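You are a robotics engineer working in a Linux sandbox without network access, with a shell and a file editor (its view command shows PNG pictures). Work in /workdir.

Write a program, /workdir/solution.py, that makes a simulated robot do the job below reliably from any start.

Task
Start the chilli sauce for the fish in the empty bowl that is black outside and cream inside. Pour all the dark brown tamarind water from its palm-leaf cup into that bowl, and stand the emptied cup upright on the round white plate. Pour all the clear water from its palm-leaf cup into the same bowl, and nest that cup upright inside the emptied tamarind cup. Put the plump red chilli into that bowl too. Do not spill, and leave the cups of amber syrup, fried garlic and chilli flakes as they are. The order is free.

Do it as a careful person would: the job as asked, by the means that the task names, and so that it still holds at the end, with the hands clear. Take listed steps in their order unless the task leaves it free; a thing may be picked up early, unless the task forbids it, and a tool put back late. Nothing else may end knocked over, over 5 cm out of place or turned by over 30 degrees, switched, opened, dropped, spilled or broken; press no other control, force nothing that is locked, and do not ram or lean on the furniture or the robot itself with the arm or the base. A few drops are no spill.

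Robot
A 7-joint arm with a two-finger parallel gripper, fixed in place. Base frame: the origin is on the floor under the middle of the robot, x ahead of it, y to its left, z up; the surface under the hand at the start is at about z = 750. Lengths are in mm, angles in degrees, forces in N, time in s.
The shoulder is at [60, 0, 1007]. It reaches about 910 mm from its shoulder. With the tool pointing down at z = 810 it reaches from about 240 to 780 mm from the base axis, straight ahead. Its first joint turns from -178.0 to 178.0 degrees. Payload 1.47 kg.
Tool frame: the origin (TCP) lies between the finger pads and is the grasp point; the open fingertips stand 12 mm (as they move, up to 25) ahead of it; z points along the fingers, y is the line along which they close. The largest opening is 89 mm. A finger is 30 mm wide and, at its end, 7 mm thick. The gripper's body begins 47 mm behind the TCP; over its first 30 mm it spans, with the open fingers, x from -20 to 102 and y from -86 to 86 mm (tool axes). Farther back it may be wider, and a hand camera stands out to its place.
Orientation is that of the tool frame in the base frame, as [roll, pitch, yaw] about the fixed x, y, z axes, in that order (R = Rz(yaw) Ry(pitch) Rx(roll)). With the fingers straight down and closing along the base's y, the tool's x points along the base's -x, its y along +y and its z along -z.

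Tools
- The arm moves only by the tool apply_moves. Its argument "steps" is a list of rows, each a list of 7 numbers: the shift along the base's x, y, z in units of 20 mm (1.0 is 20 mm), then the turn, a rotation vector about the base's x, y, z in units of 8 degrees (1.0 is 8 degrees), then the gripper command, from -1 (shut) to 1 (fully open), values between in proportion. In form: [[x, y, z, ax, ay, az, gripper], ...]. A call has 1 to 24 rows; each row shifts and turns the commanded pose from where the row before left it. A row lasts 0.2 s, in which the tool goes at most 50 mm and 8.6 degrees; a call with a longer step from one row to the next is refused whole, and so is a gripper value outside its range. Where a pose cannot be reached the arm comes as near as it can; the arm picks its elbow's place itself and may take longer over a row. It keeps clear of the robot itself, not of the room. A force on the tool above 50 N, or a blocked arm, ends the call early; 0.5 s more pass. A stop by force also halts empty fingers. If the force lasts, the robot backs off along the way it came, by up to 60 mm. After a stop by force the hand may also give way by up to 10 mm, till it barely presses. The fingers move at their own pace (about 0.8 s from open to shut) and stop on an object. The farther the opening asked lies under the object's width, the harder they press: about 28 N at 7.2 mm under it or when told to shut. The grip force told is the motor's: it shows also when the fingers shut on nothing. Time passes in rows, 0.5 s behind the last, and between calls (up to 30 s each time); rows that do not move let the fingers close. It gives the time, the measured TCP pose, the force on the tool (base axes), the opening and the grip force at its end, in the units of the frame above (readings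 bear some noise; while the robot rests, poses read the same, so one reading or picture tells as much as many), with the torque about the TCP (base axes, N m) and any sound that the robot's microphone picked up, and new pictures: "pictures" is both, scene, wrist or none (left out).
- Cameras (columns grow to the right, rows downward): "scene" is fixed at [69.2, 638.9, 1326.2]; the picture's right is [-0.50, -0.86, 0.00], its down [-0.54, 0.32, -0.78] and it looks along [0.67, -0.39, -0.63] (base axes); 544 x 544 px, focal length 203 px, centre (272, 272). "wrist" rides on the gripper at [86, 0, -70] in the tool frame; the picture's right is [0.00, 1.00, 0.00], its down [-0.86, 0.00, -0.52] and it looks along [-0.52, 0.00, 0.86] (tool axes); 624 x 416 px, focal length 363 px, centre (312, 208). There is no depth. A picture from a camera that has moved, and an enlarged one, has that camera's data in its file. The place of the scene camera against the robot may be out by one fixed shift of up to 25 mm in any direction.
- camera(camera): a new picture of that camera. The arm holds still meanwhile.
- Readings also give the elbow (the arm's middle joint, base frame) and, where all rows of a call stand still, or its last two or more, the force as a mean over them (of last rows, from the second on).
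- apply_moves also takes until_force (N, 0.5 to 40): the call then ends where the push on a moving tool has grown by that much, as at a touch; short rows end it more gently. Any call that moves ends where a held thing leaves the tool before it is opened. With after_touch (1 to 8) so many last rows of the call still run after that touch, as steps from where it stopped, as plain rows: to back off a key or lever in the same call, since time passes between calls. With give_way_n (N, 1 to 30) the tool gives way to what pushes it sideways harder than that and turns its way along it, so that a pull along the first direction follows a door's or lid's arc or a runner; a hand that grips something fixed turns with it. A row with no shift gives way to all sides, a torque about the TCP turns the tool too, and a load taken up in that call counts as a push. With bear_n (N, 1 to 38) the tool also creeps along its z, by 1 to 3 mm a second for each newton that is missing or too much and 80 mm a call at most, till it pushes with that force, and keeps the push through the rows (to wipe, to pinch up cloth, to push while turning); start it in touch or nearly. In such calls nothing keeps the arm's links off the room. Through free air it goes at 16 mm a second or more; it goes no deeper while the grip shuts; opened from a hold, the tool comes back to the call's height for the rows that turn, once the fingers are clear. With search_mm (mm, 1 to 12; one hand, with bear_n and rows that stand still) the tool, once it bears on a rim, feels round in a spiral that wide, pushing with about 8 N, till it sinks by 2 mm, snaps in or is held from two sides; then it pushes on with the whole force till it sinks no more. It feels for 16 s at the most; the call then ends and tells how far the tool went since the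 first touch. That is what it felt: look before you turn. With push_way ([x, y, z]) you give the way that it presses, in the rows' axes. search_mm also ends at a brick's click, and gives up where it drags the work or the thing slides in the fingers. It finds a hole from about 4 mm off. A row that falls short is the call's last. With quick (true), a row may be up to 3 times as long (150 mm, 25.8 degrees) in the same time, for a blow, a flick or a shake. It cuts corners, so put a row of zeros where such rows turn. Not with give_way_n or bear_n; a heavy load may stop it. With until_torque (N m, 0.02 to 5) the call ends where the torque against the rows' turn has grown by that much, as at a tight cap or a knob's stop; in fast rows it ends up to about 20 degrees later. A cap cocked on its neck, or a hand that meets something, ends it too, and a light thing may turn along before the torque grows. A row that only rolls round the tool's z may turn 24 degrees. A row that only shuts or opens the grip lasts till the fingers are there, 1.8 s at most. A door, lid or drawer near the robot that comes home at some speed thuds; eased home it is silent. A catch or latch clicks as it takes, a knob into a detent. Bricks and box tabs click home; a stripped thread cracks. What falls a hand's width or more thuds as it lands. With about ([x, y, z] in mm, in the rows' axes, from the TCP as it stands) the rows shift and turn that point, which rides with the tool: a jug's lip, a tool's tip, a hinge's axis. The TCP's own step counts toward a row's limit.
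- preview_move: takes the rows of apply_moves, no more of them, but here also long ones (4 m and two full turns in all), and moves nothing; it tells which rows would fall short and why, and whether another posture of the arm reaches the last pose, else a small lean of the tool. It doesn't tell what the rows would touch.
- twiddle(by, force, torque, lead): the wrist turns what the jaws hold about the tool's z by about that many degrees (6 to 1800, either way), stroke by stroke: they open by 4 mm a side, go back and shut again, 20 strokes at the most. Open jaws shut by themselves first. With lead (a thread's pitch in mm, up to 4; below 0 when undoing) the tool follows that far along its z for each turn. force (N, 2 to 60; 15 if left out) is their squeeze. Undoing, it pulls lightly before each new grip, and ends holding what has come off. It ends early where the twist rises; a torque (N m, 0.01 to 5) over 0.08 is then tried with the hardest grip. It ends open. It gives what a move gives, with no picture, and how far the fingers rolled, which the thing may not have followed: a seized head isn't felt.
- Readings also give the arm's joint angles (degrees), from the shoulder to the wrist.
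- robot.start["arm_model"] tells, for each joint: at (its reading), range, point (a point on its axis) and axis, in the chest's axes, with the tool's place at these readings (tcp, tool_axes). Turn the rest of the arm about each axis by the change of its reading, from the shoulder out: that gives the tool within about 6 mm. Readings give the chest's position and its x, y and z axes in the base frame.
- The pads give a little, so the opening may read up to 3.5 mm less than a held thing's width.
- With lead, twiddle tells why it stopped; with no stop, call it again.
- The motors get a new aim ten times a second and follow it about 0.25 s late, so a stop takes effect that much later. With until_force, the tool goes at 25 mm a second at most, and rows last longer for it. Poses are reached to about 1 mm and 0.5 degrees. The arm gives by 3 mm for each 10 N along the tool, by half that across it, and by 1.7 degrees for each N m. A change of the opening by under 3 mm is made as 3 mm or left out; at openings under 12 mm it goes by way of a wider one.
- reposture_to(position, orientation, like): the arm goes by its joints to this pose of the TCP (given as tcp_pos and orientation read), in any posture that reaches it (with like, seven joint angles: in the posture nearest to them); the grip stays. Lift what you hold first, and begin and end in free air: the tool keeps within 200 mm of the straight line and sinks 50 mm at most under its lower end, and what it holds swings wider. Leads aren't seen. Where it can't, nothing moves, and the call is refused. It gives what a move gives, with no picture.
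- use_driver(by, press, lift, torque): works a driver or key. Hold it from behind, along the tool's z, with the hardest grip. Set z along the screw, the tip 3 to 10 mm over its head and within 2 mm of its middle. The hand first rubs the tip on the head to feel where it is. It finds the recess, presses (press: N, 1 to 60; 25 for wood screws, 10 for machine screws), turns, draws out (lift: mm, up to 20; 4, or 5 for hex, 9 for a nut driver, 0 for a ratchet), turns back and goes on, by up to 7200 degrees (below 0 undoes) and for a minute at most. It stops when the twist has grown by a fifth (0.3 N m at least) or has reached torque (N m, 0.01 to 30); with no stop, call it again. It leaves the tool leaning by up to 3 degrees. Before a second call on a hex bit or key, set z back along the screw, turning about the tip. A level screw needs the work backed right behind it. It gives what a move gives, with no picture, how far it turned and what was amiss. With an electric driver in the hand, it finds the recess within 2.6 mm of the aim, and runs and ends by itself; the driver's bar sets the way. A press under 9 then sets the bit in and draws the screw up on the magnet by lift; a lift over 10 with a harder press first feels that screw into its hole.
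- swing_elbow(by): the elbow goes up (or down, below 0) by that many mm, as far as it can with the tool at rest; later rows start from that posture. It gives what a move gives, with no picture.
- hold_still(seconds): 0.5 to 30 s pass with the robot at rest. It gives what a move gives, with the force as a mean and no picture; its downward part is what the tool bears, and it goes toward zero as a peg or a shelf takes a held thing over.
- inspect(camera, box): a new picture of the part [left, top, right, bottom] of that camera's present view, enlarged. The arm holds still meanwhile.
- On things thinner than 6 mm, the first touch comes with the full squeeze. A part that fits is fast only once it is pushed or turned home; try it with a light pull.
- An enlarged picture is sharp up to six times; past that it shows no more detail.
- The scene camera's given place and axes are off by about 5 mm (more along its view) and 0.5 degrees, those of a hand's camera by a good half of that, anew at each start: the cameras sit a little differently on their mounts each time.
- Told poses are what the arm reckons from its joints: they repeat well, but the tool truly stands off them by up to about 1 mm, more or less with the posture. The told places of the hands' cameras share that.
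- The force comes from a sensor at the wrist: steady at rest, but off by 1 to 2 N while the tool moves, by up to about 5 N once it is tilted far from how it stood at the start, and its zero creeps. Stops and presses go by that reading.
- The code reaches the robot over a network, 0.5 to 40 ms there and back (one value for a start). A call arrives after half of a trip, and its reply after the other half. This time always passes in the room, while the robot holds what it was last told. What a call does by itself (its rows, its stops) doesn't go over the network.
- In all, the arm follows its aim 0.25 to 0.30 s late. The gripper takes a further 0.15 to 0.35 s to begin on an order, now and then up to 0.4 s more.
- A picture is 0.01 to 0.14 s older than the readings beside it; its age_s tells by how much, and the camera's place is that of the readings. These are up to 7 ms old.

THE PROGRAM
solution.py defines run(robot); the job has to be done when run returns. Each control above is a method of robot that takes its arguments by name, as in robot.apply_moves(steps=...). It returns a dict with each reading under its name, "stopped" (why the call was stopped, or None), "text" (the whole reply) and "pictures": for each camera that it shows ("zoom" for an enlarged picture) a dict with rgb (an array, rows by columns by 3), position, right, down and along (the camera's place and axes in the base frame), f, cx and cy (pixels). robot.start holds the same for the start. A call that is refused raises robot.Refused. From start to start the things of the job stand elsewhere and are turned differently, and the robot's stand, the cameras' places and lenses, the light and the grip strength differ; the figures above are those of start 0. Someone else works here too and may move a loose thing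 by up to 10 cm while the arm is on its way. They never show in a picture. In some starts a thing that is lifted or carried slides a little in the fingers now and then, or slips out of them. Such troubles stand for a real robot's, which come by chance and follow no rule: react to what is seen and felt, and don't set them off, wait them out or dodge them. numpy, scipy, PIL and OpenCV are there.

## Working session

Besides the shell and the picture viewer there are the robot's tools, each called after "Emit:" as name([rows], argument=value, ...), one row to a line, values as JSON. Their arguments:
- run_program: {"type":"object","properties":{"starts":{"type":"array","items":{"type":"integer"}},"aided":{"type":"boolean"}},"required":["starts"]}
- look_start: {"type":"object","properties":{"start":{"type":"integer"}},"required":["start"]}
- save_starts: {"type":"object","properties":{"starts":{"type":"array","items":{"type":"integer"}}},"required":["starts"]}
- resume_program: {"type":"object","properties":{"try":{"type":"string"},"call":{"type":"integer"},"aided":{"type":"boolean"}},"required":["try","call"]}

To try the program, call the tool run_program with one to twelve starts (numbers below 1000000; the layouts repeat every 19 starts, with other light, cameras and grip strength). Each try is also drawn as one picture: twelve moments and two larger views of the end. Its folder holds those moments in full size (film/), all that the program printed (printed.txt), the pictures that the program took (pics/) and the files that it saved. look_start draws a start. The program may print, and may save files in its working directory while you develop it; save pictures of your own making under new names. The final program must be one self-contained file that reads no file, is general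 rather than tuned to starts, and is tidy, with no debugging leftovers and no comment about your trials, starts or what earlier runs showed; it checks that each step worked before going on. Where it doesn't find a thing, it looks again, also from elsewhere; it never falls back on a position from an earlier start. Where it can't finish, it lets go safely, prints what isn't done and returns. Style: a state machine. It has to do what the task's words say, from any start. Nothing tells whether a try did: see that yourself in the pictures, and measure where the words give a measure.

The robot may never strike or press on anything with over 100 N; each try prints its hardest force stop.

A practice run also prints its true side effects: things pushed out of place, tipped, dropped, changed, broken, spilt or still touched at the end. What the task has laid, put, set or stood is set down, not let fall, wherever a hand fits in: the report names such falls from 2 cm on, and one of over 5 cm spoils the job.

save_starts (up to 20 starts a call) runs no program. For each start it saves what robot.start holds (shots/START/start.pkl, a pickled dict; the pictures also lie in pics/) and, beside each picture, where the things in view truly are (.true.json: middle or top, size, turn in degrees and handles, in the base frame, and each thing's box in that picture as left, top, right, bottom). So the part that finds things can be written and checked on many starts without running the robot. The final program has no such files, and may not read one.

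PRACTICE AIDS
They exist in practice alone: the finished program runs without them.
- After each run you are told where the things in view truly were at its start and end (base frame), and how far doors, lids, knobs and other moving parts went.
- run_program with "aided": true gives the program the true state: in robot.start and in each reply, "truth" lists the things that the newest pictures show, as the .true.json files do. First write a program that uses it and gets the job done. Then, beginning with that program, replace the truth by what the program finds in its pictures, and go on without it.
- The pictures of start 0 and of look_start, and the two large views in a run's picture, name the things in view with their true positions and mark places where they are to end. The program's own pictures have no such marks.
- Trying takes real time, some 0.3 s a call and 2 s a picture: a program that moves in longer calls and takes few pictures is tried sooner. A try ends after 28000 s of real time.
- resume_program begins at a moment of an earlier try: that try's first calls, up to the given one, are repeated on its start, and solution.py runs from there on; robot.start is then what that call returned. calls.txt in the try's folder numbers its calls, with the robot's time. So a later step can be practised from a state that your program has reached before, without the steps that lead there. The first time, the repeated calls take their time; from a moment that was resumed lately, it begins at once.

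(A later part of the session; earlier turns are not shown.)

```bash
cd /workdir && sed -n 1,420p src/d_job.py
```

```text
# ---------------------------------------------------------------- the job

CUPS = ("tamarind", "water")
CLEAR = 842.0                                   # whatever travels keeps its underside above this
SURVEY = [np.array([490.0, y, TABLE]) for y in (150.0, 470.0, -170.0)]
POUR_TILT = 80.0
GOALS = {
    "chilli placed": "the chilli is not in the bowl",
    "tamarind poured": "the tamarind water is not all in the bowl",
    "tamarind placed": "the tamarind cup does not stand on the plate",
    "water poured": "the clear water is not all in the bowl",
    "water placed": "the water cup is not nested in the tamarind cup",
}


class Job:
    """The state machine. Each state is a method that checks its own work and returns the next state."""

    def __init__(self, robot):
        self.arm = Arm(robot)
        self.things = {}                        # the latest sight of each thing
        self.done = set()
        self.tries = Counter()
        self.item = None                        # what is being handled
        self.flip = 0.0                         # 180 when the held cup's high end is at the heading
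        self.grip_width = OPEN                  # the opening when the held cup was gripped
        self.roll = 0.0                         # how far it has rolled since
        self.view = None                        # the latest picture

    def run(self):
        state = self.survey
        while state is not None:
            try:
                state = state()
            except Setback as setback:
                print(f"{state.__name__}: {setback}")
                state = self.recover(state, setback)
        for goal, lack in GOALS.items():
            if goal not in self.done:
                print(f"Not done: {lack}.")

    def recover(self, failed, setback):
        """Back off into free air and choose the state to go on with."""
        arm = self.arm
        self.tries[failed.__name__, self.item] += 1
        again = self.tries[failed.__name__, self.item] < 3
        if isinstance(setback, Dropped):
            self.things[self.item] = Thing(self.item, arm.pose.at_height(TABLE).at)
        try:
            self.back_off()
        except Setback as trouble:
            print(f"back_off: {trouble}")
        if failed == self.retire:
            return self.retire if again else None
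        if failed == self.survey:
            return self.survey if again else self.retire
        if not arm.holding:
            return self.choose if failed != self.check or again else self.retire
        if again and failed != self.pick:
            return failed
        return self.park if failed != self.park else self.retire

    # ------------------------------------------------------------ states

    def survey(self):
        """Photograph the table from above, calibrate the camera on the cloth and note where things are."""
        arm = self.arm
        views = [arm.look()]
        arm.grip(OPEN)
        for place in SURVEY:
            pose = self.viewpoint(place, 520.0, 180.0, CAMERA_LEAN, CAMERA_LEAN)
            if place is SURVEY[0]:
                arm.reposture(pose)
            else:
                arm.move(pose)
            views.append(arm.look())
        arm.mount_error = measure_mount_error(views)
        seen = [thing for view in views[1:] for thing in (
            find_cups(view, WORK_AREA) + find_dishes(view, "bowl", WORK_AREA) + find_dishes(view, "plate", WORK_AREA)
            + find_chillies(view, WORK_AREA) + find_bottles(view))]
        for kind in {thing.kind for thing in seen}:
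            self.things[kind] = best([thing for thing in seen if thing.kind == kind])
        return self.choose

    def choose(self):
        """Take up the next part of the job that is still open."""
        for item in ("chilli",) + CUPS:
            waiting = item == "water" and "water poured" in self.done and "tamarind placed" not in self.done
            if f"{item} placed" not in self.done and not waiting and self.tries[item] < 7:
                self.tries[item] += 1
                self.item = item
                return self.pick
        return self.check

    def pick(self):
        """Find the item, grip it from above and lift it."""
        arm, kind = self.arm, self.item
        opening = 52.0 if kind == "chilli" else OPEN
        arm.grip(opening)
        thing, grasp, height = self.search(kind, 230.0), None, 55.0
        for _ in range(8):
            grasp = self.plan_grasp(thing, opening, near=grasp)
            self.travel(grasp.shifted(UP * height))
            nearer = self.spot(kind, self.look(), thing.at) if height > 40 else self.sight_again(thing, 4.0)
            if nearer and height < 40:
                break
            height = 36.0 if nearer and apart(nearer.at, thing.at) < 8 else 55.0
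            thing = nearer or self.search(kind, 260.0)
        else:
            raise Setback(f"the {kind} does not stay in one place")
        if arm.lower(grasp, step=4.0) and arm.pose.at[2] > grasp.at[2] + 4:
            raise Setback("the fingers met something on the way down")
        if not arm.close_on(GRIP_WIDTH[kind], gently=kind == "chilli"):
            raise Setback(f"the fingers did not close on the {kind}")
        self.flip = 0.0 if abs(wrap(thing.yaw - grasp.yaw)) < 90 else 180.0
        self.grip_width, self.roll = arm.opening, 0.0
        across = heading(grasp.yaw + 90)
        arm.take_up(Pose(thing.at + across * ((arm.pose.at - thing.at) @ across), grasp.yaw))
        self.follow_cup()
        del self.things[kind]
        arm.move(arm.pose.at_height(CLEAR), speed=70.0)
        if kind == "chilli":
            return self.lay_chilli
        if f"{kind} poured" not in self.done:
            return self.pour
        return self.stand if kind == "tamarind" else self.nest

    def lay_chilli(self):
        """Lower the chilli into the bowl until it touches, and let go."""
        arm = self.arm

        def stages(bowl):
            over = self.first_reachable(Pose(bowl.at + UP * (CLEAR - TABLE), arm.outward(bowl.at, twist), pitch)
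                                        for pitch in (0, -6, -12) for twist in (0, 30, -30))
            return over.shifted(UP * 15), over.shifted(UP * -12)

        self.approach("bowl", stages)
        arm.lower(arm.pose.at_height(TABLE + 8), force=2.5)
        arm.let_go(40.0)
        arm.move(arm.pose.at_height(CLEAR + 40))
        self.inspect_bowl()
        return self.choose

    def pour(self):
        """Tip the cup over its end, with the lip above the middle of the bowl, until it is empty."""
        arm, kind = self.arm, self.item

        def stages(bowl):
            level = self.plan_pour(bowl)(0.0)
            return level.shifted(heading(level.yaw) * 30 + UP * 15), level

        tipped = self.plan_pour(self.approach("bowl", stages))
        arm.follow(lambda share: tipped(POUR_TILT * share), speed=60.0, spin=11.0)
        arm.wait(1.5)
        self.follow_cup()
        arm.follow(lambda share: tipped(POUR_TILT * (1 - share)), speed=120.0, spin=25.0)
        self.level_cup()
        if holds_liquid(arm.look(), self.held_rim, arm.pose):
            raise Setback(f"the {kind} cup is not empty yet")
        self.done.add(f"{kind} poured")
        return self.stand if kind == "tamarind" else self.park

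    def stand(self):
        """Stand the emptied tamarind cup in the middle of the plate."""
        arm = self.arm

        def stages(plate):
            seat = self.first_reachable(Pose(plate.at, arm.outward(plate.at, twist))
                                        for twist in (90, -90, 60, -60, 30, -30, 0))
            return seat.at_height(PLATE_FLOOR + 60), seat.at_height(PLATE_FLOOR + 25)

        self.approach("plate", stages)
        self.set_down(PLATE_FLOOR)
        self.inspect_plate()
        return self.choose

    def park(self):
        """Set the held thing down on bare cloth near the plate, to be picked up afresh."""
        arm = self.arm
        places = [np.array([x, y, TABLE]) for x in range(330, 581, 25) for y in range(-200, 451, 25)]
        goal = self.things["plate"].at if "plate" in self.things else arm.pose.at

        def merit(place):
            gaps = [apart(place, thing.at) - OBSTACLES[kind][0] for kind, thing in self.things.items() if kind in OBSTACLES]
            return min(gaps + [85.0]) - 0.1 * apart(place, goal)

        for _ in range(4):
            place = max(places, key=merit)
            self.look_from(place, 300.0)
            view = self.look()
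            free = [spot for spot in places if apart(spot, place) < 80 and is_bare(view, spot, 65.0)]
            if free:
                place = max(free, key=merit)
                self.travel(self.first_reachable(Pose(place + UP * 25, arm.outward(place, twist))
                                                 for twist in (0, 45, -45, 90, -90)))
                self.level_cup()
                self.set_down(TABLE)
                return self.choose
            places = [spot for spot in places if apart(spot, place) > 80]
        raise Setback("there is no free place on the table")

    def nest(self):
        """Set the emptied water cup into the tamarind cup, pointing the same way."""
        def stages(lower):
            seat = self.first_reachable(Pose(lower.at, lower.yaw + self.flip + more) for more in (0, 180))
            return seat.at_height(NEST_FLOOR + 75), seat.at_height(NEST_FLOOR + 45)

        if "tamarind placed" not in self.done:
            return self.park
        self.approach("tamarind", stages)
        if abs(self.roll) > 12:
            return self.park
        self.set_down(NEST_FLOOR)
        self.inspect_plate()
        return self.choose

    def check(self):
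        """A last look at the bowl and the plate; whatever has come undone is taken up again."""
        before = set(self.done)
        self.inspect_bowl()
        self.inspect_plate()
        return self.choose if before - self.done else self.retire

    def retire(self):
        """Let go of anything still held, as low as it goes, and take the hand up out of the way."""
        arm = self.arm
        if arm.holding:
            arm.lower(arm.pose.at_height(TABLE - 5))
            arm.let_go(arm.opening + 20)
        self.back_off()
        self.look_from(SURVEY[0], 450.0)
        return None

    # ------------------------------------------------------------ handling

    def approach(self, kind, stages):
        """Carry the load through stages(vessel), making sure at each that the vessel stays put; returns it."""
        vessel = self.things.get(kind) or self.search(kind, 250.0)
        for _ in range(4):
            sight = vessel
            for stage, slack in enumerate((8.0, 4.0) if SHAPES[kind].round else (4.0, 4.0)):
                self.level_cup()
                self.travel(stages(vessel)[stage])
                sight = self.sight_again(sight, slack)
                if sight is None:
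                    break
            else:
                self.level_cup()
                return vessel
            vessel = self.search(kind, 250.0)
        raise Setback(f"the {kind} does not stay in one place")

    def level_cup(self):
        """Allow for a held cup having rolled between the fingers, which narrows their opening."""
        arm = self.arm
        if self.item not in CUPS:
            return
        size = float(np.degrees(np.arccos(min(arm.opening / self.grip_width, 1.0))))
        if abs(size - abs(self.roll)) < 10:
            return
        pose = arm.pose
        guesses = []
        for roll in (size, -size):
            rolled = replace(pose, roll=pose.roll + roll - self.roll)
            guesses.append(rolled.shifted(pose.points(UP * 30) - rolled.points(UP * 30)))
        first = fits_better(arm.look(), *map(self.held_points, guesses))
        self.roll = size if first else -size
        print('level', self.roll)
        arm.take_up(guesses[0 if first else 1])
        arm.move(pose, speed=60.0, spin=20.0)

    def set_down(self, floor):
        """Lower the held thing until it stands on this floor, let go and lift the hand off."""
        arm = self.arm
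        self.follow_cup()
        touched = arm.lower(arm.pose.at_height(floor - 5), force=2.5)
        print('  set', touched, arm.pose.at[2] - floor, arm.reading['contact_force'])
        if arm.pose.at[2] > floor + 18:
            raise Setback("something is in the way of the load")
        self.follow_cup()
        self.things[self.item] = Thing(self.item, arm.pose.at_height(floor).at, arm.pose.yaw + self.flip)
        arm.let_go(arm.opening + 20)
        self.follow_cup()
        arm.move(arm.pose.shifted(UP * 60), speed=120.0)
        arm.grip(OPEN)

    def back_off(self):
        """Go straight up out of whatever is near, and hold the hand or its load level."""
        arm = self.arm
        if not arm.holding and arm.reading["grasp_force"] > 1.0:
            arm.let_go(min(arm.opening + 20, OPEN))
        pose = arm.pose
        arm.move(pose.shifted(UP * max(10.0, CLEAR - self.underside(pose))), speed=80.0)
        if arm.holding:
            arm.move(Pose(arm.pose.at, pose.yaw), speed=80.0, spin=20.0)

    # ------------------------------------------------------------ looking

    def look(self):
        """A picture with the held thing masked out."""
        self.view = self.arm.look()
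        if self.arm.holding:
            self.view.hide(self.held_points(self.arm.pose), margin=6)
        return self.view

    @property
    def held_rim(self):
        return SHAPES[self.item].rim @ turn(self.flip).T

    def held_points(self, pose):
        if self.item == "chilli":
            return pose.points(np.array([(x, y, 9.0) for x in (-55, 55) for y in (-22, 22)]))
        rim = self.held_rim[::3]
        return pose.points(np.vstack([rim, rim * (0.45, 0.55, 0.0)]))

    def spot(self, kind, view, near):
        """The thing of this kind in this view, near a place or anywhere; None if it does not show."""
        area = WORK_AREA if near is None else around(near, 130.0)
        if kind == "chilli":
            found = find_chillies(view, area)
        elif kind not in CUPS:
            found = find_dishes(view, kind, area)
        elif f"{kind} poured" not in self.done:
            found = [cup for cup in find_cups(view, area) if cup.kind == kind]
        else:
            found = find_emptied_cups(view, kind, PLATE_FLOOR, area) + find_emptied_cups(view, kind, TABLE, area)
            found = [cup for cup in found if (cup.at[2] > TABLE) == self.on_plate(cup.at)]
        if found:
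            self.things[kind] = best(found)
        return best(found)

    def on_plate(self, place):
        return "plate" in self.things and apart(place, self.things["plate"].at) < 80

    def sight_again(self, thing, slack):
        """The thing as a new picture shows it, if it is still within slack of its place."""
        view = self.look()
        if thing.kind == "chilli":
            again = best(find_chillies(view, around(thing.at, 30.0)))
        else:
            again = refit(view, view.contrast(thing.at[2]), thing)
        print('  again', again, again and apart(again.at, thing.at))
        if again and again.support > 0.65 and again.seen > 0.12 and apart(again.at, thing.at) < slack:
            return again
        print('gone', thing.kind)
        return None

    def search(self, kind, distance):
        """Look closely at a thing; if it is not there, look from higher up and then over the whole table."""
        for _ in range(3):
            if kind in self.things:
                place = self.things[kind].at
                self.look_from(place + UP * 30, distance)
                thing = self.spot(kind, self.look(), place)
                if thing and apart(thing.at, place) < 45:
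                    return thing
                if thing:
                    continue
            last = [self.things.pop(kind).at] if kind in self.things else []
            for place in last + SURVEY:
                self.look_from(place, 400.0)
                if self.spot(kind, self.look(), None):
                    break
            else:
                break
        raise Setback(f"the {kind} cannot be found")

    def inspect_bowl(self):
        bowl = self.search("bowl", 240.0)
        self.note("chilli placed", chilli_shows_in(self.view, bowl))

    def inspect_plate(self):
        plate = self.search("plate", 270.0)
        cup = best(find_emptied_cups(self.view, "tamarind", PLATE_FLOOR, around(plate.at, 50.0)))
        print('  on plate', cup, cup and gap_share(self.view, cup))
        self.note("tamarind placed", cup is not None)
        self.note("water placed", cup is not None and gap_share(self.view, cup) > 0.2)
        if cup:
            self.things["tamarind"] = cup

    def note(self, goal, holds):
        (self.done.add if holds else self.done.discard)(goal)

    def follow_cup(self):
        self.arm.look()

    # ------------------------------------------------------------ planning

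    def clearance(self, pose, opening=None, but=()):
        """The least gap between the hand in this pose and the things on the table."""
        points = self.arm.hand(pose, opening)
        gaps = [np.inf]
        for kind, thing in self.things.items():
            if kind in OBSTACLES and kind not in but:
                radius, top = OBSTACLES[kind]
                aside = np.linalg.norm(points[:, :2] - thing.at[:2], axis=1) - radius
                gaps.append(np.maximum(aside, points[:, 2] - top - (thing.at[2] - TABLE)).min())
        return float(min(gaps))

    def first_reachable(self, poses, gap=12.0):
        for pose in poses:
            if self.arm.reaches(pose) and self.clearance(pose, but=("plate", "bowl") + CUPS) > gap:
                return pose
        raise Setback("the place is out of reach")

    def viewpoint(self, place, distance, yaw, pitch, off_axis):
        """The pose that has the place in view, off_axis degrees from the fingers' direction."""
        pose = Pose(np.zeros(3), yaw, pitch)
        tcp, tool_axes = self.arm.hold.tool(pose)
        ray = turn(0.0, -off_axis) @ UP
        return replace(pose, at=place - tool_axes @ (CAMERA + distance * ray) - tcp)

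    def look_from(self, place, distance):
        """Bring the camera about this far from the place; a held cup stays level."""
        arm = self.arm
        lean = float(np.interp(apart(place, arm.joints.shoulder), [330, 520], [0, 25]))
        pitches = [0.0] if arm.holding and self.item in CUPS else [lean, lean + 12, lean - 12]
        now = float(np.clip(arm.twist(arm.pose), -90, 90)) if arm.holding else 0.0
        off_axis = 15.0 if arm.holding else 25.0
        poses = (self.viewpoint(place, distance + further, arm.outward(place, twist), pitch, off_axis)
```

```bash
cd /workdir && sed -n 420,600p src/d_job.py; cat dev/harness.py; cat dev/sub.py dev/lib.py dev/fn.sh dev/probe.py
```

```text
        poses = (self.viewpoint(place, distance + further, arm.outward(place, twist), pitch, off_axis)
                 for further in (0, 50, -50, -100) for pitch in pitches for twist in (now, 0, 45, -45, 90, -90))
        self.travel(self.first_reachable((pose for pose in poses if self.underside(pose) > CLEAR - 12), gap=35.0))

    def underside(self, pose):
        points = self.arm.hand(pose)
        if self.arm.holding:
            points = np.vstack([points, self.held_points(pose)])
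        return float(points[:, 2].min())

    def travel(self, goal):
        """Go to the goal above everything low and round the bottle."""
        arm = self.arm
        speed = 110.0 if arm.holding else 220.0

        def raised(pose):
            return pose.shifted(UP * max(0.0, CLEAR - 12 - self.underside(pose)))

        if apart(arm.pose.at, goal.at) < 15 + 20 * (self.underside(goal) > CLEAR - 20) and abs(wrap(arm.pose.yaw - goal.yaw)) < 15:
            arm.move(goal, speed)
            return
        if raised(arm.pose).at[2] > arm.pose.at[2] + 3:
            arm.move(raised(arm.pose), speed)
        start, end = arm.pose, raised(goal)

        def room(tuck):
            return min(self.clearance(arm.between(start, end, share, tuck), but=set(OBSTACLES) - {"bottle"})
                       for share in np.linspace(0.1, 0.9, 9))

        arm.move(end, speed, tuck=max((0.0, 60.0, 130.0), key=lambda tuck: min(room(tuck), 40.0)))
        if end.at[2] > goal.at[2] + 0.5:
            arm.move(goal, speed)

    def plan_grasp(self, thing, opening, near=None):
        """The grip across the thing that leans least, keeps clear of its neighbours and can be lifted."""
        arm = self.arm
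        to_nest = thing.kind == "water" and "water poured" in self.done
        at = thing.at + UP * (NEST_GRIP_HEIGHT if to_nest else GRIP_HEIGHT[thing.kind])
        leans = sorted(((pitch, roll) for pitch in range(-12, 13, 3) for roll in range(-6, 7, 3)),
                       key=lambda lean: abs(lean[0]) + 3 * abs(lean[1]))
        options = []
        for yaw in (thing.yaw, thing.yaw + 180.0):
            if near is not None and abs(wrap(yaw - near.yaw)) > 90:
                continue
            for pitch, roll in leans:
                pose = Pose(at, yaw, pitch, roll)
                if abs(arm.twist(pose)) < 160 and arm.reaches(pose) and arm.reaches(pose.shifted(UP * (CLEAR - TABLE))):
                    room = self.clearance(pose, opening, but=(thing.kind,))
                    cost = abs(pitch) + 3 * abs(roll) + abs(arm.twist(pose)) / 20 + 3 * max(0.0, 12 - room)
                    options.append((cost, pose))
                    break
        if not options:
            raise Setback(f"the {thing.kind} is out of reach")
        return min(options, key=lambda option: option[0])[1]

    def plan_pour(self, bowl):
        """The held cup's pose for each tilt, facing a way in which the arm can tip it fully."""
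        arm = self.arm
        lip = max(self.held_rim, key=lambda point: point[0])

        def facing(yaw):
            def tipped(tilt):
                height = np.interp(tilt, [0, 35, 80], [CLEAR - 8 + lip[2], 835, 828])
                ahead = heading(yaw) * np.interp(tilt, [0, 20], [22, 0])
                return Pose(bowl.at + ahead + UP * (height - TABLE) - turn(yaw, tilt) @ lip, yaw, tilt)
            return tipped

        side = 1.0 if arm.twist(arm.pose) > -20 else -1.0
        for twist in (90, 105, 75, 120, 60, -90, -105, -75, -120, -60):
            tipped = facing(arm.outward(bowl.at, side * twist))
            poses = [tipped(tilt) for tilt in (0, 30, 60, POUR_TILT + 10)]
            if all(arm.reaches(pose) and self.clearance(pose, but=("bowl",)) > 15 for pose in poses):
                return tipped
        raise Setback("the arm cannot tip the cup over the bowl")


def run(robot):
    Job(robot).run()


# ---- development harness
import pickle as _pk
class _Spy:
    def __init__(s, robot):
        s._r = robot; s.Refused = robot.Refused; s.start = robot.start; s.log = []; s.n = 0; s.job = None
    def __getattr__(s, name):
        f = getattr(s._r, name)
        def g(**k):
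            r = f(**k); s.n += 1
            j = s.job
            s.log.append(dict(n=s.n, name=name, reply={a: b for a, b in r.items() if a != 'pictures'}, item=j.item, flip=j.flip, hold=(j.arm.hold.shift, j.arm.hold.axes), held=j.arm.holding, err=j.arm.mount_error, state=s.state))
            if r.get('stopped') and 'as much as was asked' not in r['stopped']: print('  #', s.n, 'STOPPED', r['stopped'][:150])
            for line in r['text'].split('\n'):
                if 'sound' in line or 'out of reach' in line: print('  #', s.n, line[:200])
            return r
        return g
def run(robot):
    np.set_printoptions(suppress=True, precision=1, linewidth=170)
    import builtins, traceback, sys
    f = open('log.txt', 'w')
    global print
    def print(*a):
        t = ' '.join(str(x) for x in a).replace('np.float64', ''); f.write(t + '\n'); f.flush()
        if not t.startswith(' '): builtins.print(t[:200])
    spy = _Spy(robot); job = Job(spy); spy.job = job; spy.state = ''
    for name in ('survey', 'choose', 'pick', 'lay_chilli', 'pour', 'park', 'check', 'retire', 'stand', 'nest'):
        if hasattr(job, name):
            def mk(fn, name):
                def w():
                    spy.state = name; print(' >', name, job.item, 'call', spy.n, 't', job.arm.reading['clock'], 'J', job.arm.reading['joint angles'])
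                    return fn()
                w.__name__ = name
                return w
            setattr(job, name, mk(getattr(job, name), name))
    try: job.run()
    finally: _pk.dump(spy.log, open('log.pkl', 'wb'))
def sub(fn,a,b):
    fn={'A':'a_head','B':'b_see','C':'c_arm','D':'d_job'}[fn]; fn=f'/workdir/src/{fn}.py'
    s=open(fn).read(); assert s.count(a)==1,(fn,a,s.count(a)); open(fn,'w').write(s.replace(a,b))
def cut(fn,a,b,new):
    fn={'A':'a_head','B':'b_see','C':'c_arm','D':'d_job'}[fn]; fn=f'/workdir/src/{fn}.py'
    s=open(fn).read(); assert s.count(a)==1,(fn,a,s.count(a)); i=s.index(a); j=s.index(b,i+1); open(fn,'w').write(s[:i]+new+s[j:])
import sys,json,pickle,glob,time
for f in ('a_head','b_see','c_arm'): exec(open(f'/workdir/src/{f}.py').read())
np.set_printoptions(suppress=True, precision=2, linewidth=170)
def loadpic(base):
    d=json.load(open(base+'.json')); d['rgb']=np.ascontiguousarray(cv2.imread(base+'.png')[:,:,::-1]); return d
def toolpose(pic):
    r,d,a=[np.array(pic[k]) for k in ('right','down','along')]
    s,c=0.5185,0.855
    R=np.stack([-c*d-s*a,r,-s*d+c*a],1); return np.array(pic['position'])-R@CAMERA,R
def runviews(run):
    """camera calls of a run: (log entry, last reading, view)"""
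    L=pickle.load(open(run+'/log.pkl','rb'))
    fs=sorted(glob.glob(run+'/pics/*_wrist.png'))[1:]
    out=[]; last=None; k=0
    for e in L:
        if 'tcp_pos' in e['reply']: last=e['reply']
        if e['name']=='camera':
            def mkv(f=fs[k],last=last,e=e):
                pic=loadpic(f[:-4]); v=View(pic,L[-1]['err'])
                tcp=np.array(last['tcp_pos']); R=Rotation.from_euler('xyz',last['orientation'],degrees=True).as_matrix()
                for s in (1,-1): v.hide(finger_points(last['width'],s)@R.T+tcp)
                v.tool=(tcp,R); v.file=f
                return v
            out.append((e,last,mkv)); k+=1
    return out
def tru(e,name):
    for t in e['reply'].get('truth',[]):
        if t['name']==name: return t
mkexp () 
{ 
    cat src/a_head.py src/b_see.py src/c_arm.py dev/nestexp.py > solution.py;
    cat >> solution.py
}
import sys
body=sys.stdin.read()
open('/workdir/solution.py','w').write('''import numpy as np
g = lambda w: 2*w/89-1
def run(robot):
    def show(r, tag=''):
        print(tag, r['tcp_pos'][2], r['width'], r['grasp_force'], r['contact_force'], [(t['name'][:3], t['centre'], t['yaw'], t['tilt']) for t in r.get('truth', []) if t['name'] in ('tamarind cup','water cup')]); return r
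    def mv(rows, **k): return show(robot.apply_moves(steps=rows, pictures='wrist', **k))
'''+''.join('    '+l+'\n' for l in body.split('\n')))
```

```bash
cd /workdir && cat src/b_see.py
```

```text
# ---------------------------------------------------------------- seeing

class View:
    """A picture with its camera, and the parts of it that the hand hides."""

    def __init__(self, picture, mount_error):
        self.rgb = cv2.GaussianBlur(picture["rgb"].astype(np.float32), (0, 0), 0.7)
        self.told_eye = np.array(picture["position"], float)
        self.told_axes = np.array([picture[k] for k in ("right", "down", "along")], float)
        self.f = picture["f"]
        self.centre = np.array([picture["cx"], picture["cy"]]) - 0.5
        self.hidden = np.zeros(self.rgb.shape[:2], np.uint8)
        self.remount(mount_error)

    def remount(self, error):
        """Allow for the camera sitting off on its mount: a shift and a turn, both in its own axes."""
        self.eye = self.told_eye + error[:3] @ self.told_axes
        self.axes = Rotation.from_rotvec(error[3:], degrees=True).as_matrix() @ self.told_axes

    def depth(self, points):
        return np.maximum((points - self.eye) @ self.axes[2], 1.0)

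    def project(self, points):
        return (points - self.eye) @ self.axes[:2].T * (self.f / self.depth(points))[..., None] + self.centre

    def on_level(self, uv, z):
        rays = np.c_[(uv - self.centre) / self.f, np.ones(len(uv))] @ self.axes
        return self.eye + rays * ((z - self.eye[2]) / rays[:, 2:])

    def hide(self, points, margin=3):
        hull = cv2.convexHull(self.project(points).round().astype(np.int32))
        cv2.fillConvexPoly(self.hidden, hull, 1)
        cv2.polylines(self.hidden, [hull], True, 1, 2 * margin)

    def pixels(self, image, uv):
        """The image at these pixel places; NaN where they are hidden or outside the picture."""
        uv = np.ascontiguousarray(uv, np.float32)
        grid = uv.reshape(len(uv), -1, 2)
        values = cv2.remap(image, grid, None, cv2.INTER_LINEAR)
        unseen = cv2.remap(self.hidden, grid, None, cv2.INTER_NEAREST, borderValue=1)
        values[unseen > 0] = np.nan
        return values.reshape(uv.shape[:-1] + image.shape[2:])

    def colours(self, points):
        values = self.pixels(self.rgb, self.project(points))
        return values[np.isfinite(values[..., 0])]

    def plan(self, image, z, area, step):
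        """The image as seen from straight above in the plane at height z, and the place of each cell."""
        x, y = np.meshgrid(np.arange(area[0], area[1], step), np.arange(area[2], area[3], step), indexing="ij")
        places = np.stack([x, y, np.full_like(x, z)], -1)
        return self.pixels(image, self.project(places)), places

    def paleness(self):
        """High on the cream and white things, low on the cloth."""
        pale = self.rgb[..., :2].min(-1)
        return pale / max(float(np.percentile(pale, 97)), 1.0)

    def yellowness(self):
        """High on palm leaf, low on white china and on the cloth."""
        smooth = cv2.GaussianBlur(self.rgb, (0, 0), 0.8)
        return 4.0 * (smooth[..., :2].min(-1) - smooth[..., 2]) / (smooth.max(-1) + 40)

    def contrast(self, foot):
        """The image in which a vessel with its foot at this height stands out."""
        return self.paleness() if foot == TABLE else self.yellowness()

    def redness(self):
        return np.log((self.rgb[..., 0] + 12) / (self.rgb[..., 1] + 12))


def around(place, reach):
    return place[0] - reach, place[0] + reach, place[1] - reach, place[1] + reach


def disc(size):
    size = 2 * int(size / 2) + 1
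    return cv2.getStructuringElement(cv2.MORPH_ELLIPSE, (size, size))


def matching_spots(first, second):
    """Pixel places of the same spots of the tablecloth in two views."""
    step, patch, play = 1.25, 22, 13
    plans = [view.plan(view.rgb[..., 1].copy(), TABLE, WORK_AREA, step) for view in (first, second)]
    (a, places), (b, _) = plans
    here, there = [], []
    for i in range(patch + play, a.shape[0] - patch - play, 30):
        for j in range(patch + play, a.shape[1] - patch - play, 30):
            spot = a[i - patch:i + patch + 1, j - patch:j + patch + 1]
            field = b[i - patch - play:i + patch + play + 1, j - patch - play:j + patch + play + 1]
            if not np.isfinite(spot.sum() + field.sum()) or np.abs(np.diff(spot)).mean() < 4:
                continue
            match = cv2.matchTemplate(field, spot, cv2.TM_CCOEFF_NORMED)
            u, v = np.unravel_index(match.argmax(), match.shape)
            if match[u, v] < 0.7 or min(u, v) == 0 or max(u, v) == 2 * play:
                continue
            fine = [(c[0] - c[2]) / (2 * (c[0] - 2 * c[1] + c[2]) - 1e-9)
                    for c in (match[u - 1:u + 2, v], match[u, v - 1:v + 2])]
            here.append(places[i, j])
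            there.append(places[i, j] + np.r_[(np.add((u, v), fine) - play) * step, 0])
    return first.project(np.reshape(here, (-1, 3))), second.project(np.reshape(there, (-1, 3)))


def measure_mount_error(views):
    """The wrist camera's mounting error that makes these views agree about the tablecloth."""
    pairs = [(a, b, *matching_spots(a, b)) for i, a in enumerate(views) for b in views[i + 1:]]
    usual = np.array([3.0, 3.0, 3.0, 0.3, 0.3, 0.3])

    def misses(error):
        for view in views:
            view.remount(error)
        gaps = [(a.on_level(ua, TABLE) - b.on_level(ub, TABLE))[:, :2].ravel() for a, b, ua, ub in pairs]
        return np.concatenate(gaps + [error / usual])

    error = least_squares(misses, np.zeros(6), loss="soft_l1", f_scale=0.5, x_scale=usual).x
    misses(error)
    return error


def likely_places(view, image, shape, foot, area, most):
    """Rough (x, y, yaw) of places where the image is high just inside the shape's rim and low just outside."""
    step = 4.0 if shape.round else 2.5
    border = shape.length / 2 + 14
    plan, places = view.plan(image, foot + shape.height, np.add(area, [-border, border] * 2), step)
    seen = np.isfinite(plan).astype(np.float32)
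    plan = cv2.morphologyEx(np.nan_to_num(plan, nan=9.0), cv2.MORPH_OPEN, disc(3)) * seen
    half = int(border / step)
    yaws = [0] if shape.round else range(0, 180, 15)
    scores = []
    for yaw in yaws:
        mask = np.zeros((2 * half + 1,) * 2, np.uint8)
        outline = (shape.rim @ turn(yaw).T)[:, 1::-1] / step + half
        cv2.fillPoly(mask, [(outline * 16).astype(np.int32)], 1, shift=4)
        inset = (ndimage.distance_transform_edt(mask) - ndimage.distance_transform_edt(1 - mask)) * step
        means, shares = [], []
        for band in ((inset > 0) & (inset <= 9), (inset < 0) & (inset >= -9)):
            kernel = band.astype(np.float32) / band.sum()
            shares.append(cv2.filter2D(seen, -1, kernel, borderType=cv2.BORDER_CONSTANT))
            means.append(cv2.filter2D(plan, -1, kernel, borderType=cv2.BORDER_CONSTANT) / (shares[-1] + 0.05))
        scores.append((means[0] - means[1]) * (np.minimum(*shares) > (0.25 if shape.round else 0.5)))
    top = np.max(scores, 0)
    peaks = np.argwhere((top == ndimage.maximum_filter(top, int(40 / step))) & (top > 0.1))
    peaks = sorted(map(tuple, peaks), key=lambda cell: -top[cell])[:most]
    return [(*places[cell][:2], yaws[int(np.argmax([s[cell] for s in scores]))]) for cell in peaks]


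def fit_outline(view, image, outline, guess, spans, slack=1e3):
    """Move outline(parameters) onto the edges where the image falls off outward.

    Returns the parameters, the share of the visible outline that lies on an edge, and the visible share.
    """
    guess = fitted = np.array(guess, float)
    for span in spans:
        points = outline(fitted)
        uv = view.project(points)
        scale = (view.f / view.depth(points))[:, None]
        along = np.roll(uv, -1, 0) - np.roll(uv, 1, 0)
        along /= np.linalg.norm(along, axis=1, keepdims=True) + 1e-9
        out = along[:, ::-1] * (-1, 1)
        pitch, side = 0.25, int(np.clip(span, 2.0, 4.0) / 0.25)
        offsets = np.arange(-int(span / pitch) - side, int(span / pitch) + side + 1) * pitch
        line = uv[:, None] + (out * scale)[:, None] * offsets[:, None]
        profile = np.mean([view.pixels(image, line + (along * scale * s)[:, None]) for s in (-1.2, 0, 1.2)], 0)
        visible = np.isfinite(profile).all(1)
        taper = np.linspace(0.3, 1.0, side)
        kernel = np.r_[taper, 0, -taper[::-1]] / taper.sum()
        fall = ndimage.correlate1d(np.nan_to_num(profile), kernel, axis=1)[:, side:-side]
        offsets = offsets[side:-side]
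        pick = np.argmax(fall * np.exp(-0.5 * (offsets / span) ** 2), 1)
        edge = visible & (fall[np.arange(len(pick)), pick] > 0.07) & (np.abs(offsets[pick]) < span - pitch)
        if edge.sum() < 10:
            return fitted, 0.0, float(visible.mean())
        target = uv + out * scale * offsets[pick][:, None]

        def misses(parameters):
            off = ((view.project(outline(parameters)) - target) * out / scale).sum(1)
            return np.r_[off[edge], (parameters - guess) / slack]

        fitted = least_squares(misses, fitted, loss="cauchy", f_scale=max(span / 4, 0.6), max_nfev=12).x
    on_edge = np.exp(-0.5 * (misses(fitted)[:edge.sum()] / (0.6 * spans[-1])) ** 2)
    return fitted, float(on_edge.sum() / visible.sum()), float(visible.mean())


def refit(view, image, thing):
    """The thing, moved to where its rim fits the picture best."""
    shape, foot = SHAPES[thing.kind], thing.at[2]
    spans = (9.0, 5.0, 3.5) if shape.round else (7.0, 4.0, 2.5, 2.0)
    (x, y, yaw), support, seen = fit_outline(
        view, image, lambda p: shape.rim @ turn(p[2]).T + (p[0], p[1], foot), (*thing.at[:2], thing.yaw), spans)
    return Thing(thing.kind, np.array([x, y, foot]), wrap(yaw), support, seen)


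def fit_vessel(view, image, kind, foot, guess):
    """The vessel of this kind that fits best near the guess (x, y, yaw), whichever way it points."""
    fits = []
    for turns in [(0,)] if SHAPES[kind].round else [(0, 180), (25, 205, -25, 155)]:
        fits += [refit(view, image, Thing(kind, np.array([*guess[:2], foot]), guess[2] + more)) for more in turns]
        fit = max(fits, key=lambda thing: thing.support)
        if not 0.3 < fit.support < 0.85:
            break
    return fit


def cup_contents(view, cup):
    """What a cup holds, from the colour in its middle as a share of its wall's colour; None if hidden."""
    rim = SHAPES[cup.kind].rim
    wall = view.colours(cup.points(rim * (0.88, 0.88, 0.9)))
    middle = view.colours(cup.points(np.vstack([rim * (s, s, 0) + UP * 16 for s in (0.1, 0.2, 0.3, 0.38)])))
    if len(wall) < 10 or len(middle) < 150:
        return None
    cream = np.percentile(wall, 70, axis=0)
    red, green, blue = np.median(middle, 0) / cream
    grain = np.median(np.abs(middle[4:, 1] - middle[:-4, 1])) / cream[1]
    if cream[:2].min() < 0.4 * np.percentile(view.rgb[::4, ::4, 1], 97):
        return None
    if grain > 0.035:
        return "garlic"
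    if red < 0.55 and green < 0.85 * red + 0.07:
        return "tamarind"
    if blue < 0.85 * red:
        return "syrup"
    return "water" if blue > 1.02 * red and green < 0.9 else "nothing"


def find_cups(view, area):
    """The cups that stand on the table in this area, each named after what it holds."""
    image = view.paleness()
    cups = []
    for guess in likely_places(view, image, SHAPES["tamarind"], TABLE, area, 8):
        cup = fit_vessel(view, image, "tamarind", TABLE, guess)
        contents = cup_contents(view, cup)
        if contents in SHAPES:
            cup = fit_vessel(view, image, contents, TABLE, (*cup.at[:2], cup.yaw))
            if cup.support > 0.7 and cup.seen > 0.55 and cup_contents(view, cup) == contents:
                cups.append(cup)
    return cups


def find_dishes(view, kind, area):
    """Bowls or plates in this area: a round rim of the right size with a pale, even lining."""
    image = view.paleness()
    shape = SHAPES[kind]
    dishes = []
    for guess in likely_places(view, image, shape, TABLE, area, 3):
        dish = fit_vessel(view, image, kind, TABLE, guess)
        lining = view.pixels(image, view.project(dish.points(shape.rim * (0.9, 0.9, 1.0))))
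        lining = lining[np.isfinite(lining)]
        if dish.support > 0.87 and dish.seen > 0.35 and len(lining) and np.percentile(lining, 20) > 0.5:
            dishes.append(dish)
    return dishes


def find_emptied_cups(view, kind, foot, area):
    """Cups of this kind with nothing dark in them that stand at this height, on the cloth or on the plate."""
    image = view.contrast(foot)
    cups = [fit_vessel(view, image, kind, foot, guess)
            for guess in likely_places(view, image, SHAPES[kind], foot, area, 4)]
    return [cup for cup in cups
            if cup.support > 0.7 and cup.seen > 0.55 and cup_contents(view, cup) in ("nothing", "water")]


def holds_liquid(view, rim, pose):
    """Whether the lower wall of a held cup, on the side that faces the camera, is tinted or darkened."""
    far = rim[rim[:, 0] > 10]
    lower, upper = (view.colours(pose.points(far * scale)) for scale in ((0.56, 0.6, 0.3), (0.85, 0.85, 0.8)))
    if not (len(lower) and len(upper)):
        return False
    red, green, blue = np.median(lower, 0) / np.median(upper, 0)
    return bool(blue > 1.06 * red or green < 0.47)


def gap_share(view, cup):
    """How much of a cup's rim has the dark gap inside it that a nested cup leaves."""
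    rim = SHAPES[cup.kind].rim
    rings = np.stack([cup.points(rim * (s, s, 1.0)) for s in np.linspace(0.78, 1.0, 16)])
    shade = view.pixels(view.paleness(), view.project(rings))
    return float(np.mean(shade.min(0) < 0.7 * np.nanpercentile(shade, 80, axis=0)))


def is_bare(view, place, reach):
    """Whether only tablecloth shows round this place."""
    plan, places = view.plan(view.paleness(), TABLE + 10, around(place, reach), 2.5)
    near = np.linalg.norm(places[..., :2] - place[:2], axis=-1) < reach
    solid = cv2.morphologyEx(np.nan_to_num(plan, nan=1.0), cv2.MORPH_OPEN, disc(7))
    return bool(solid[near].max() < 0.55)


def blobs(view, mask, z):
    """Each patch of a mask as points on the level z, with its area in square mm."""
    labels, count = ndimage.label(mask & (view.hidden == 0))
    for index, box in enumerate(ndimage.find_objects(labels), 1):
        rows, columns = np.nonzero(labels[box] == index)
        if len(rows) > 25:
            points = view.on_level(np.c_[columns + box[1].start, rows + box[0].start], z)
            depth = view.depth(points)
            yield points, float(np.sum(depth ** 3) / view.f ** 2 / abs(view.eye[2] - z))


def inside(area, place):
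    return area[0] <= place[0] <= area[1] and area[2] <= place[1] <= area[3]


def red_mask(view):
    red = (view.redness() > 0.85) & (view.rgb[..., 2] > 0.75 * view.rgb[..., 1])
    return ndimage.binary_fill_holes(cv2.morphologyEx(red.astype(np.uint8), cv2.MORPH_CLOSE, disc(5)))


def find_chillies(view, area, foot=TABLE):
    """Plump red chillies in this area, each by the middle of its body and the way it runs there."""
    chillies = []
    for points, size in blobs(view, red_mask(view), foot + 9.0):
        middle = points.mean(0)
        flat = points[:, :2] - middle[:2]
        way = np.linalg.eigh(flat.T @ flat)[1][:, 1]
        along = flat @ way
        waist = np.abs(along) < 13
        if not (inside(area, middle) and 55 < np.ptp(along) < 100 and 650 < size < 1700 and waist.any()):
            continue
        across = flat @ (-way[1], way[0])
        slope, offset = np.polyfit(along[waist], across[waist], 1)
        if 12 < size / np.ptp(along) < 22 and np.ptp(across[waist]) < 30:
            yaw = np.degrees(np.arctan2(way[1], way[0]) + np.arctan(slope))
            chillies.append(Thing("chilli", middle + (-way[1] * offset, way[0] * offset, -9.0), yaw, seen=size / 1200))
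    return chillies


def find_bottles(view):
    """The tall sauce bottle, by the purple band of its label (its purple cap shows farther from the camera)."""
    white = np.percentile(view.rgb.reshape(-1, 3), 97, axis=0)
    red, green, blue = np.moveaxis((view.rgb + 10) / white, -1, 0)
    purple = ((blue > 1.15 * green) & (blue > 1.1 * red) & (red > 0.93 * green)).astype(np.uint8)
    bottles = []
    for points, size in blobs(view, cv2.morphologyEx(purple, cv2.MORPH_CLOSE, disc(9)) > 0, TABLE + 70):
        label = points.mean(0)
        if size > 150 and inside(WORK_AREA, label):
            behind = (label - view.eye) * (1, 1, 0)
            bottles.append(Thing("bottle", label + 25 * behind / np.linalg.norm(behind) - 70 * UP, seen=size / 1000))
    return sorted(bottles, key=lambda bottle: apart(bottle.at, view.eye))[:1]


def chilli_shows_in(view, bowl):
    patches = blobs(view, red_mask(view), TABLE + 20)
    return sum(size for points, size in patches if apart(points.mean(0), bowl.at) < 50) > 250


def fits_better(view, first, second):
    """Whether the first of two guesses at a held cup's points covers more palm leaf than the second."""
    masks = []
    for points in (first, second):
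        hull = cv2.convexHull(view.project(points).round().astype(np.int32))
        masks.append(cv2.fillConvexPoly(np.zeros_like(view.hidden), hull, 1) > 0)
    leaf = cv2.morphologyEx(view.yellowness() * view.paleness(), cv2.MORPH_OPEN, disc(7))
    return bool(leaf[masks[0] & ~masks[1]].mean() > leaf[masks[1] & ~masks[0]].mean())


def best(things):
    return max(things, key=lambda thing: thing.support * (1 + thing.seen), default=None)
```

Emit:
resume_program(try="012_start15", call=114, aided=true)

```text
start 15: the program ran to its end; ended at 208 s after 23 calls; force stops 0; side effects: none; picture: runs/018_start15/film.png
truly, at the start (base frame, mm): tamarind cup middle [633.0, 312.0, 772.0], turned -104.0 degrees; cereal bowl middle [479.0, 3.0, 784.0], turned 106.0 degrees; side plate middle [311.0, 399.0, 760.0], turned 117.0 degrees; water cup middle [496.0, 272.0, 774.0], turned -84.0 degrees; plump red chilli middle [314.0, -289.0, 759.0], turned -107.0 degrees
truly, at the end (base frame, mm): tamarind cup middle [313.0, 399.0, 778.0], turned -32.0 degrees; cereal bowl middle [479.0, 3.0, 784.0], turned 106.0 degrees; side plate middle [311.0, 399.0, 760.0], turned 117.0 degrees; water cup middle [381.0, 226.0, 774.0], turned -143.0 degrees; garlic cup middle [625.0, 420.0, 770.0], turned 28.0 degrees; palm syrup cup middle [662.0, 4.0, 770.0], turned -110.0 degrees; small banana leaf middle [772.0, 305.0, 771.0], its own corners [[714.0, 397.0, 775.0], [714.0, 220.0, 774.0], [828.0, 215.0, 770.0], [838.0, 391.0, 770.0]], 100% lying open; chopping board middle [790.0, 306.0, 760.0], turned -91.0 degrees; crispy fried fish middle [813.0, 300.0, 788.0], turned -95.0 degrees; fish sauce bottle middle [637.0, 571.0, 895.0], turned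 -90.0 degrees; kitchen paper middle [812.0, 295.0, 773.0], its own corners [[750.0, 430.0, 781.0], [727.0, 173.0, 785.0], [875.0, 159.0, 774.0], [897.0, 416.0, 789.0]], 100% lying open
 795.5 59.0 16.2 [0.4, 0.1, 0.2] [('tam', [313.0, 399.0, 778.0], -32.0, 0), ('wat', [380.0, 226.0, 774.0], -143.0, 0)]
 797.7 59.0 15.7 [0.2, 0.4, 0.3] [('tam', [313.0, 399.0, 778.0], -32.0, 0), ('wat', [380.0, 226.0, 774.0], -143.0, 0)]
 801.6 54.7 0.7 [-0.1, 0.5, 3.5] [('tam', [313.0, 399.0, 778.0], -32.0, 0), ('wat', [381.0, 226.0, 774.0], -143.0, 0)]
 802.0 53.6 0.7 [0.1, 0.4, 1.1] [('tam', [313.0, 399.0, 778.0], -32.0, 0), ('wat', [381.0, 226.0, 774.0], -143.0, 0)]
 798.3 59.0 1.1 [0.3, 0.4, 0.9] [('tam', [313.0, 399.0, 778.0], -32.0, 0), ('wat', [381.0, 226.0, 774.0], -143.0, 1)]
 801.7 54.7 0.8 [0.2, 0.2, 0.8] [('tam', [313.0, 399.0, 778.0], -32.0, 0), ('wat', [381.0, 226.0, 774.0], -143.0, 0)]
```

```bash
cd /workdir && cat dev/nestexp.py; ls runs; for r in runs/011_* runs/012_*; do echo $r $(grep -E "  set|> nest" $r/log.txt | tail -2 | cut -c1-90 | tr '\n' ' '); done
```

```text
def run(robot):
    import random
    rng=np.random.default_rng(SEED)
    class R2:
        Refused=robot.Refused; start=robot.start
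        def __getattr__(s,n): return getattr(robot,n)
    Kinematics.__init__=lambda s,st: setattr(s,'shoulder',np.array([60.,0,1007]))
    r0=robot.hold_still(seconds=0.5); R2.start=r0
    arm=Arm(R2())
    def truth():
        arm._call('camera',camera='wrist')
        d={t['name']:t for t in arm.reading['truth']}
        return d.get('tamarind cup'),d.get('water cup')
    f=open('trials.txt','w'); res=[]
    arm.grip(80); arm.move(arm.pose.shifted(UP*25))
    for k in range(N):
        T,W=truth()
        if T is None or W is None or W['tilt']>15 or T['tilt']>8: break
        P=strategy(k,rng)
        foot=np.array([*W['centre'][:2],W['centre'][2]-24.0]); foot[2]=NEST_FLOOR if foot[2]>783-24 else (PLATE_FLOOR if foot[2]>753 else TABLE)
        yaw=W['yaw']+(0 if abs(wrap(W['yaw']-arm.pose.yaw))<90 else 180); flip=yaw-W['yaw']
        roll=P['roll']
        try:
            g=Pose(foot+UP*(P['h']+(abs(roll)*0.25)),yaw,0,roll)
            arm.move(g.shifted(UP*20)); arm.move(g,speed=50)
            arm.grip(65); arm.grip(45)
            if arm.reading['grasp_force']<5: res.append('m'); arm.grip(80); arm.move(arm.pose.shifted(UP*25)); continue
            arm.take_up(Pose(foot,yaw))
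            arm.move(Pose(foot+UP*42,yaw,0,-roll),speed=60)
            tcp,ax=arm.tool; arm.hold=Hold(np.array([0,0,P['h']]),DOWN)
            T,W=truth()
            y=T['yaw']+flip+rng.normal(0,1.5)
            e=heading(y)*rng.normal(0,1.5)+heading(y+90)*rng.normal(0,1.2)
            off=np.array(W['centre'])-tcp
            at=np.array([*T['centre'][:2],NEST_FLOOR])+e
            arm.move(Pose(at+UP*30,y),speed=80)
            touched=arm.lower(Pose(at+UP*P['stop'],y),force=P['force'],step=P['step'])
            z0=arm.tool[0][2]
            if touched or P.get('always'): arm.move(arm.pose.shifted(UP*P['back']),speed=30)
            z1=arm.tool[0][2]; T1,W1=truth()
            arm.hold=BARE
            for o in P['open']: arm.grip(min(arm.opening+o,OPEN))
            arm.move(arm.pose.shifted(UP*25),speed=100); arm.grip(80)
            T,W=truth()
            print(k,P['name'],'roll %.0f'%roll,touched,round(z0,1),round(z1,1),W1['centre'][2],W1['tilt'],'->',W['centre'][2],W['tilt'],T['tilt'],'shift',round(apart(T['centre'],T1['centre'])),file=f,flush=True)
            res.append(P['name']+str(W['tilt']))
        except Setback as s:
            res.append('!'+str(s)[:20]); arm.hold=BARE; arm.grip(80); arm.move(arm.pose.shifted(UP*25))
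    print(len(res),*res)
002_start16
003_start16
004_start13
005_start100
005_start101
005_start102
005_start103
005_start104
005_start95
005_start96
005_start97
005_start98
005_start99
006_start0
006_start12
007_start12
008_start12
009_start12
010_start0
010_start1
010_start12
010_start2
011_start10
011_start11
011_start2
011_start3
011_start4
011_start5
011_start6
011_start7
011_start8
011_start9
012_start11
012_start13
012_start14
012_start15
012_start16
012_start17
012_start18
012_start3
012_start5
012_start9
013_start9
014_start9
015_start9
016_start15
017_start15
018_start15
runs/011_start10 > nest water call 127 t 191.8 J [20.4, 11.0, -15.5, 117.4, 3.9, 52.2, -3.2] set True -0.9999839110824951 [0.4, 0.2, 0.9]
runs/011_start11 > nest water call 127 t 197.9 J [84.3, 25.5, -52.5, 108.5, 23.7, 57.8, -16.9] set True -0.5995236494582059 [0.9, -0.5, 0.2]
runs/011_start2 > nest water call 133 t 208.4 J [18.4, 3.0, -23.7, 127.5, 1.6, 49.5, -9.8] set True -1.1999302979048707 [0.4, 0.1, 0.8]
runs/011_start3 > nest water call 128 t 198.7 J [0.6, 3.2, -22.8, 127.2, 1.6, 50.1, -2.9] set True -1.2977677171077175 [-0.1, 0.2, 0.3]
runs/011_start4 > nest water call 145 t 225.5 J [62.3, -6.1, -24.1, 136.9, -3.6, 49.2, 3.7] set True -0.8999010578742173 [0.0, -0.3, 0.9]
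runs/011_start5 > nest water call 127 t 197.1 J [48.5, 0.7, -10.3, 129.8, 0.4, 50.1, -0.7] set True -0.8019939057440979 [0.1, 0.1, 0.8]
runs/011_start6 > nest water call 129 t 203.1 J [12.9, -23.8, -21.6, 152.7, -11.4, 50.0, 8.4] set True -0.6940847597578568 [0.3, 0.0, 0.6]
runs/011_start7 > nest water call 127 t 200.8 J [57.5, 3.2, -12.2, 126.9, 0.9, 49.8, -0.4] set True -0.7003973552477873 [0.0, -0.2, 0.1]
runs/011_start8 > nest water call 131 t 210.3 J [-7.7, -3.0, -20.7, 134.0, -1.5, 49.1, 4.1] set True -0.7978784758056463 [0.0, -0.3, 0.8]
runs/011_start9 > nest water call 128 t 199.1 J [30.0, 18.6, -14.5, 107.1, 5.1, 54.8, -7.7] set True -0.8999289860213366 [0.0, 0.1, 0.6]
runs/012_start11 > nest water call 125 t 190.5 J [53.1, 9.4, -4.3, 119.1, 1.3, 51.2, -0.9] set True -1.4998535137617637 [0.6, -0.3, -0.1]
runs/012_start13 > nest water call 131 t 200.4 J [47.6, 14.9, -6.4, 111.8, 1.6, 53.0, -2.1] set True -0.400039933843118 [0.5, 0.3, 0.4]
runs/012_start14 > nest water call 125 t 195.2 J [77.6, 10.1, -44.0, 121.5, 9.2, 51.8, -7.6] set True -0.5986523470659222 [0.4, 0.2, 0.4]
runs/012_start15 > nest water call 118 t 182.9 J [16.8, -9.0, 18.0, 140.4, 4.0, 48.0, -4.0] set True 0.19995071970902245 [0.0, 0.2, 0.2]
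runs/012_start16 > nest water call 119 t 181.5 J [57.2, 16.8, -17.1, 109.8, 6.2, 54.4, -3.3] set True 0.30132038999863653 [0.0, 0.1, 0.0]
runs/012_start17 > nest water call 123 t 193.6 J [56.8, 6.8, -18.0, 122.9, 2.9, 50.7, -4.4] set True -2.0999292214227125 [-0.2, 0.2, 0.3]
runs/012_start18 > nest water call 119 t 187.7 J [36.0, 14.0, -0.4, 112.7, 0.2, 53.5, 0.6] set True -0.9009821472302519 [0.3, -0.3, 0.3]
runs/012_start3 > nest water call 123 t 191.3 J [31.6, 25.7, 14.3, 96.8, -7.4, 58.4, 3.5] set True -1.099947761157182 [0.0, 0.0, 0.7]
runs/012_start5 > nest water call 121 t 185.7 J [35.3, 13.1, 4.2, 114.2, -0.9, 52.9, 1.1] set True -0.6973950637038797 [0.3, 0.3, 0.8]
runs/012_start9 > nest water call 119 t 183.6 J [50.7, 21.0, -29.0, 106.1, 11.8, 56.0, -7.9] set True -1.6996303743623002 [-0.4, -0.2, 0.6]
```

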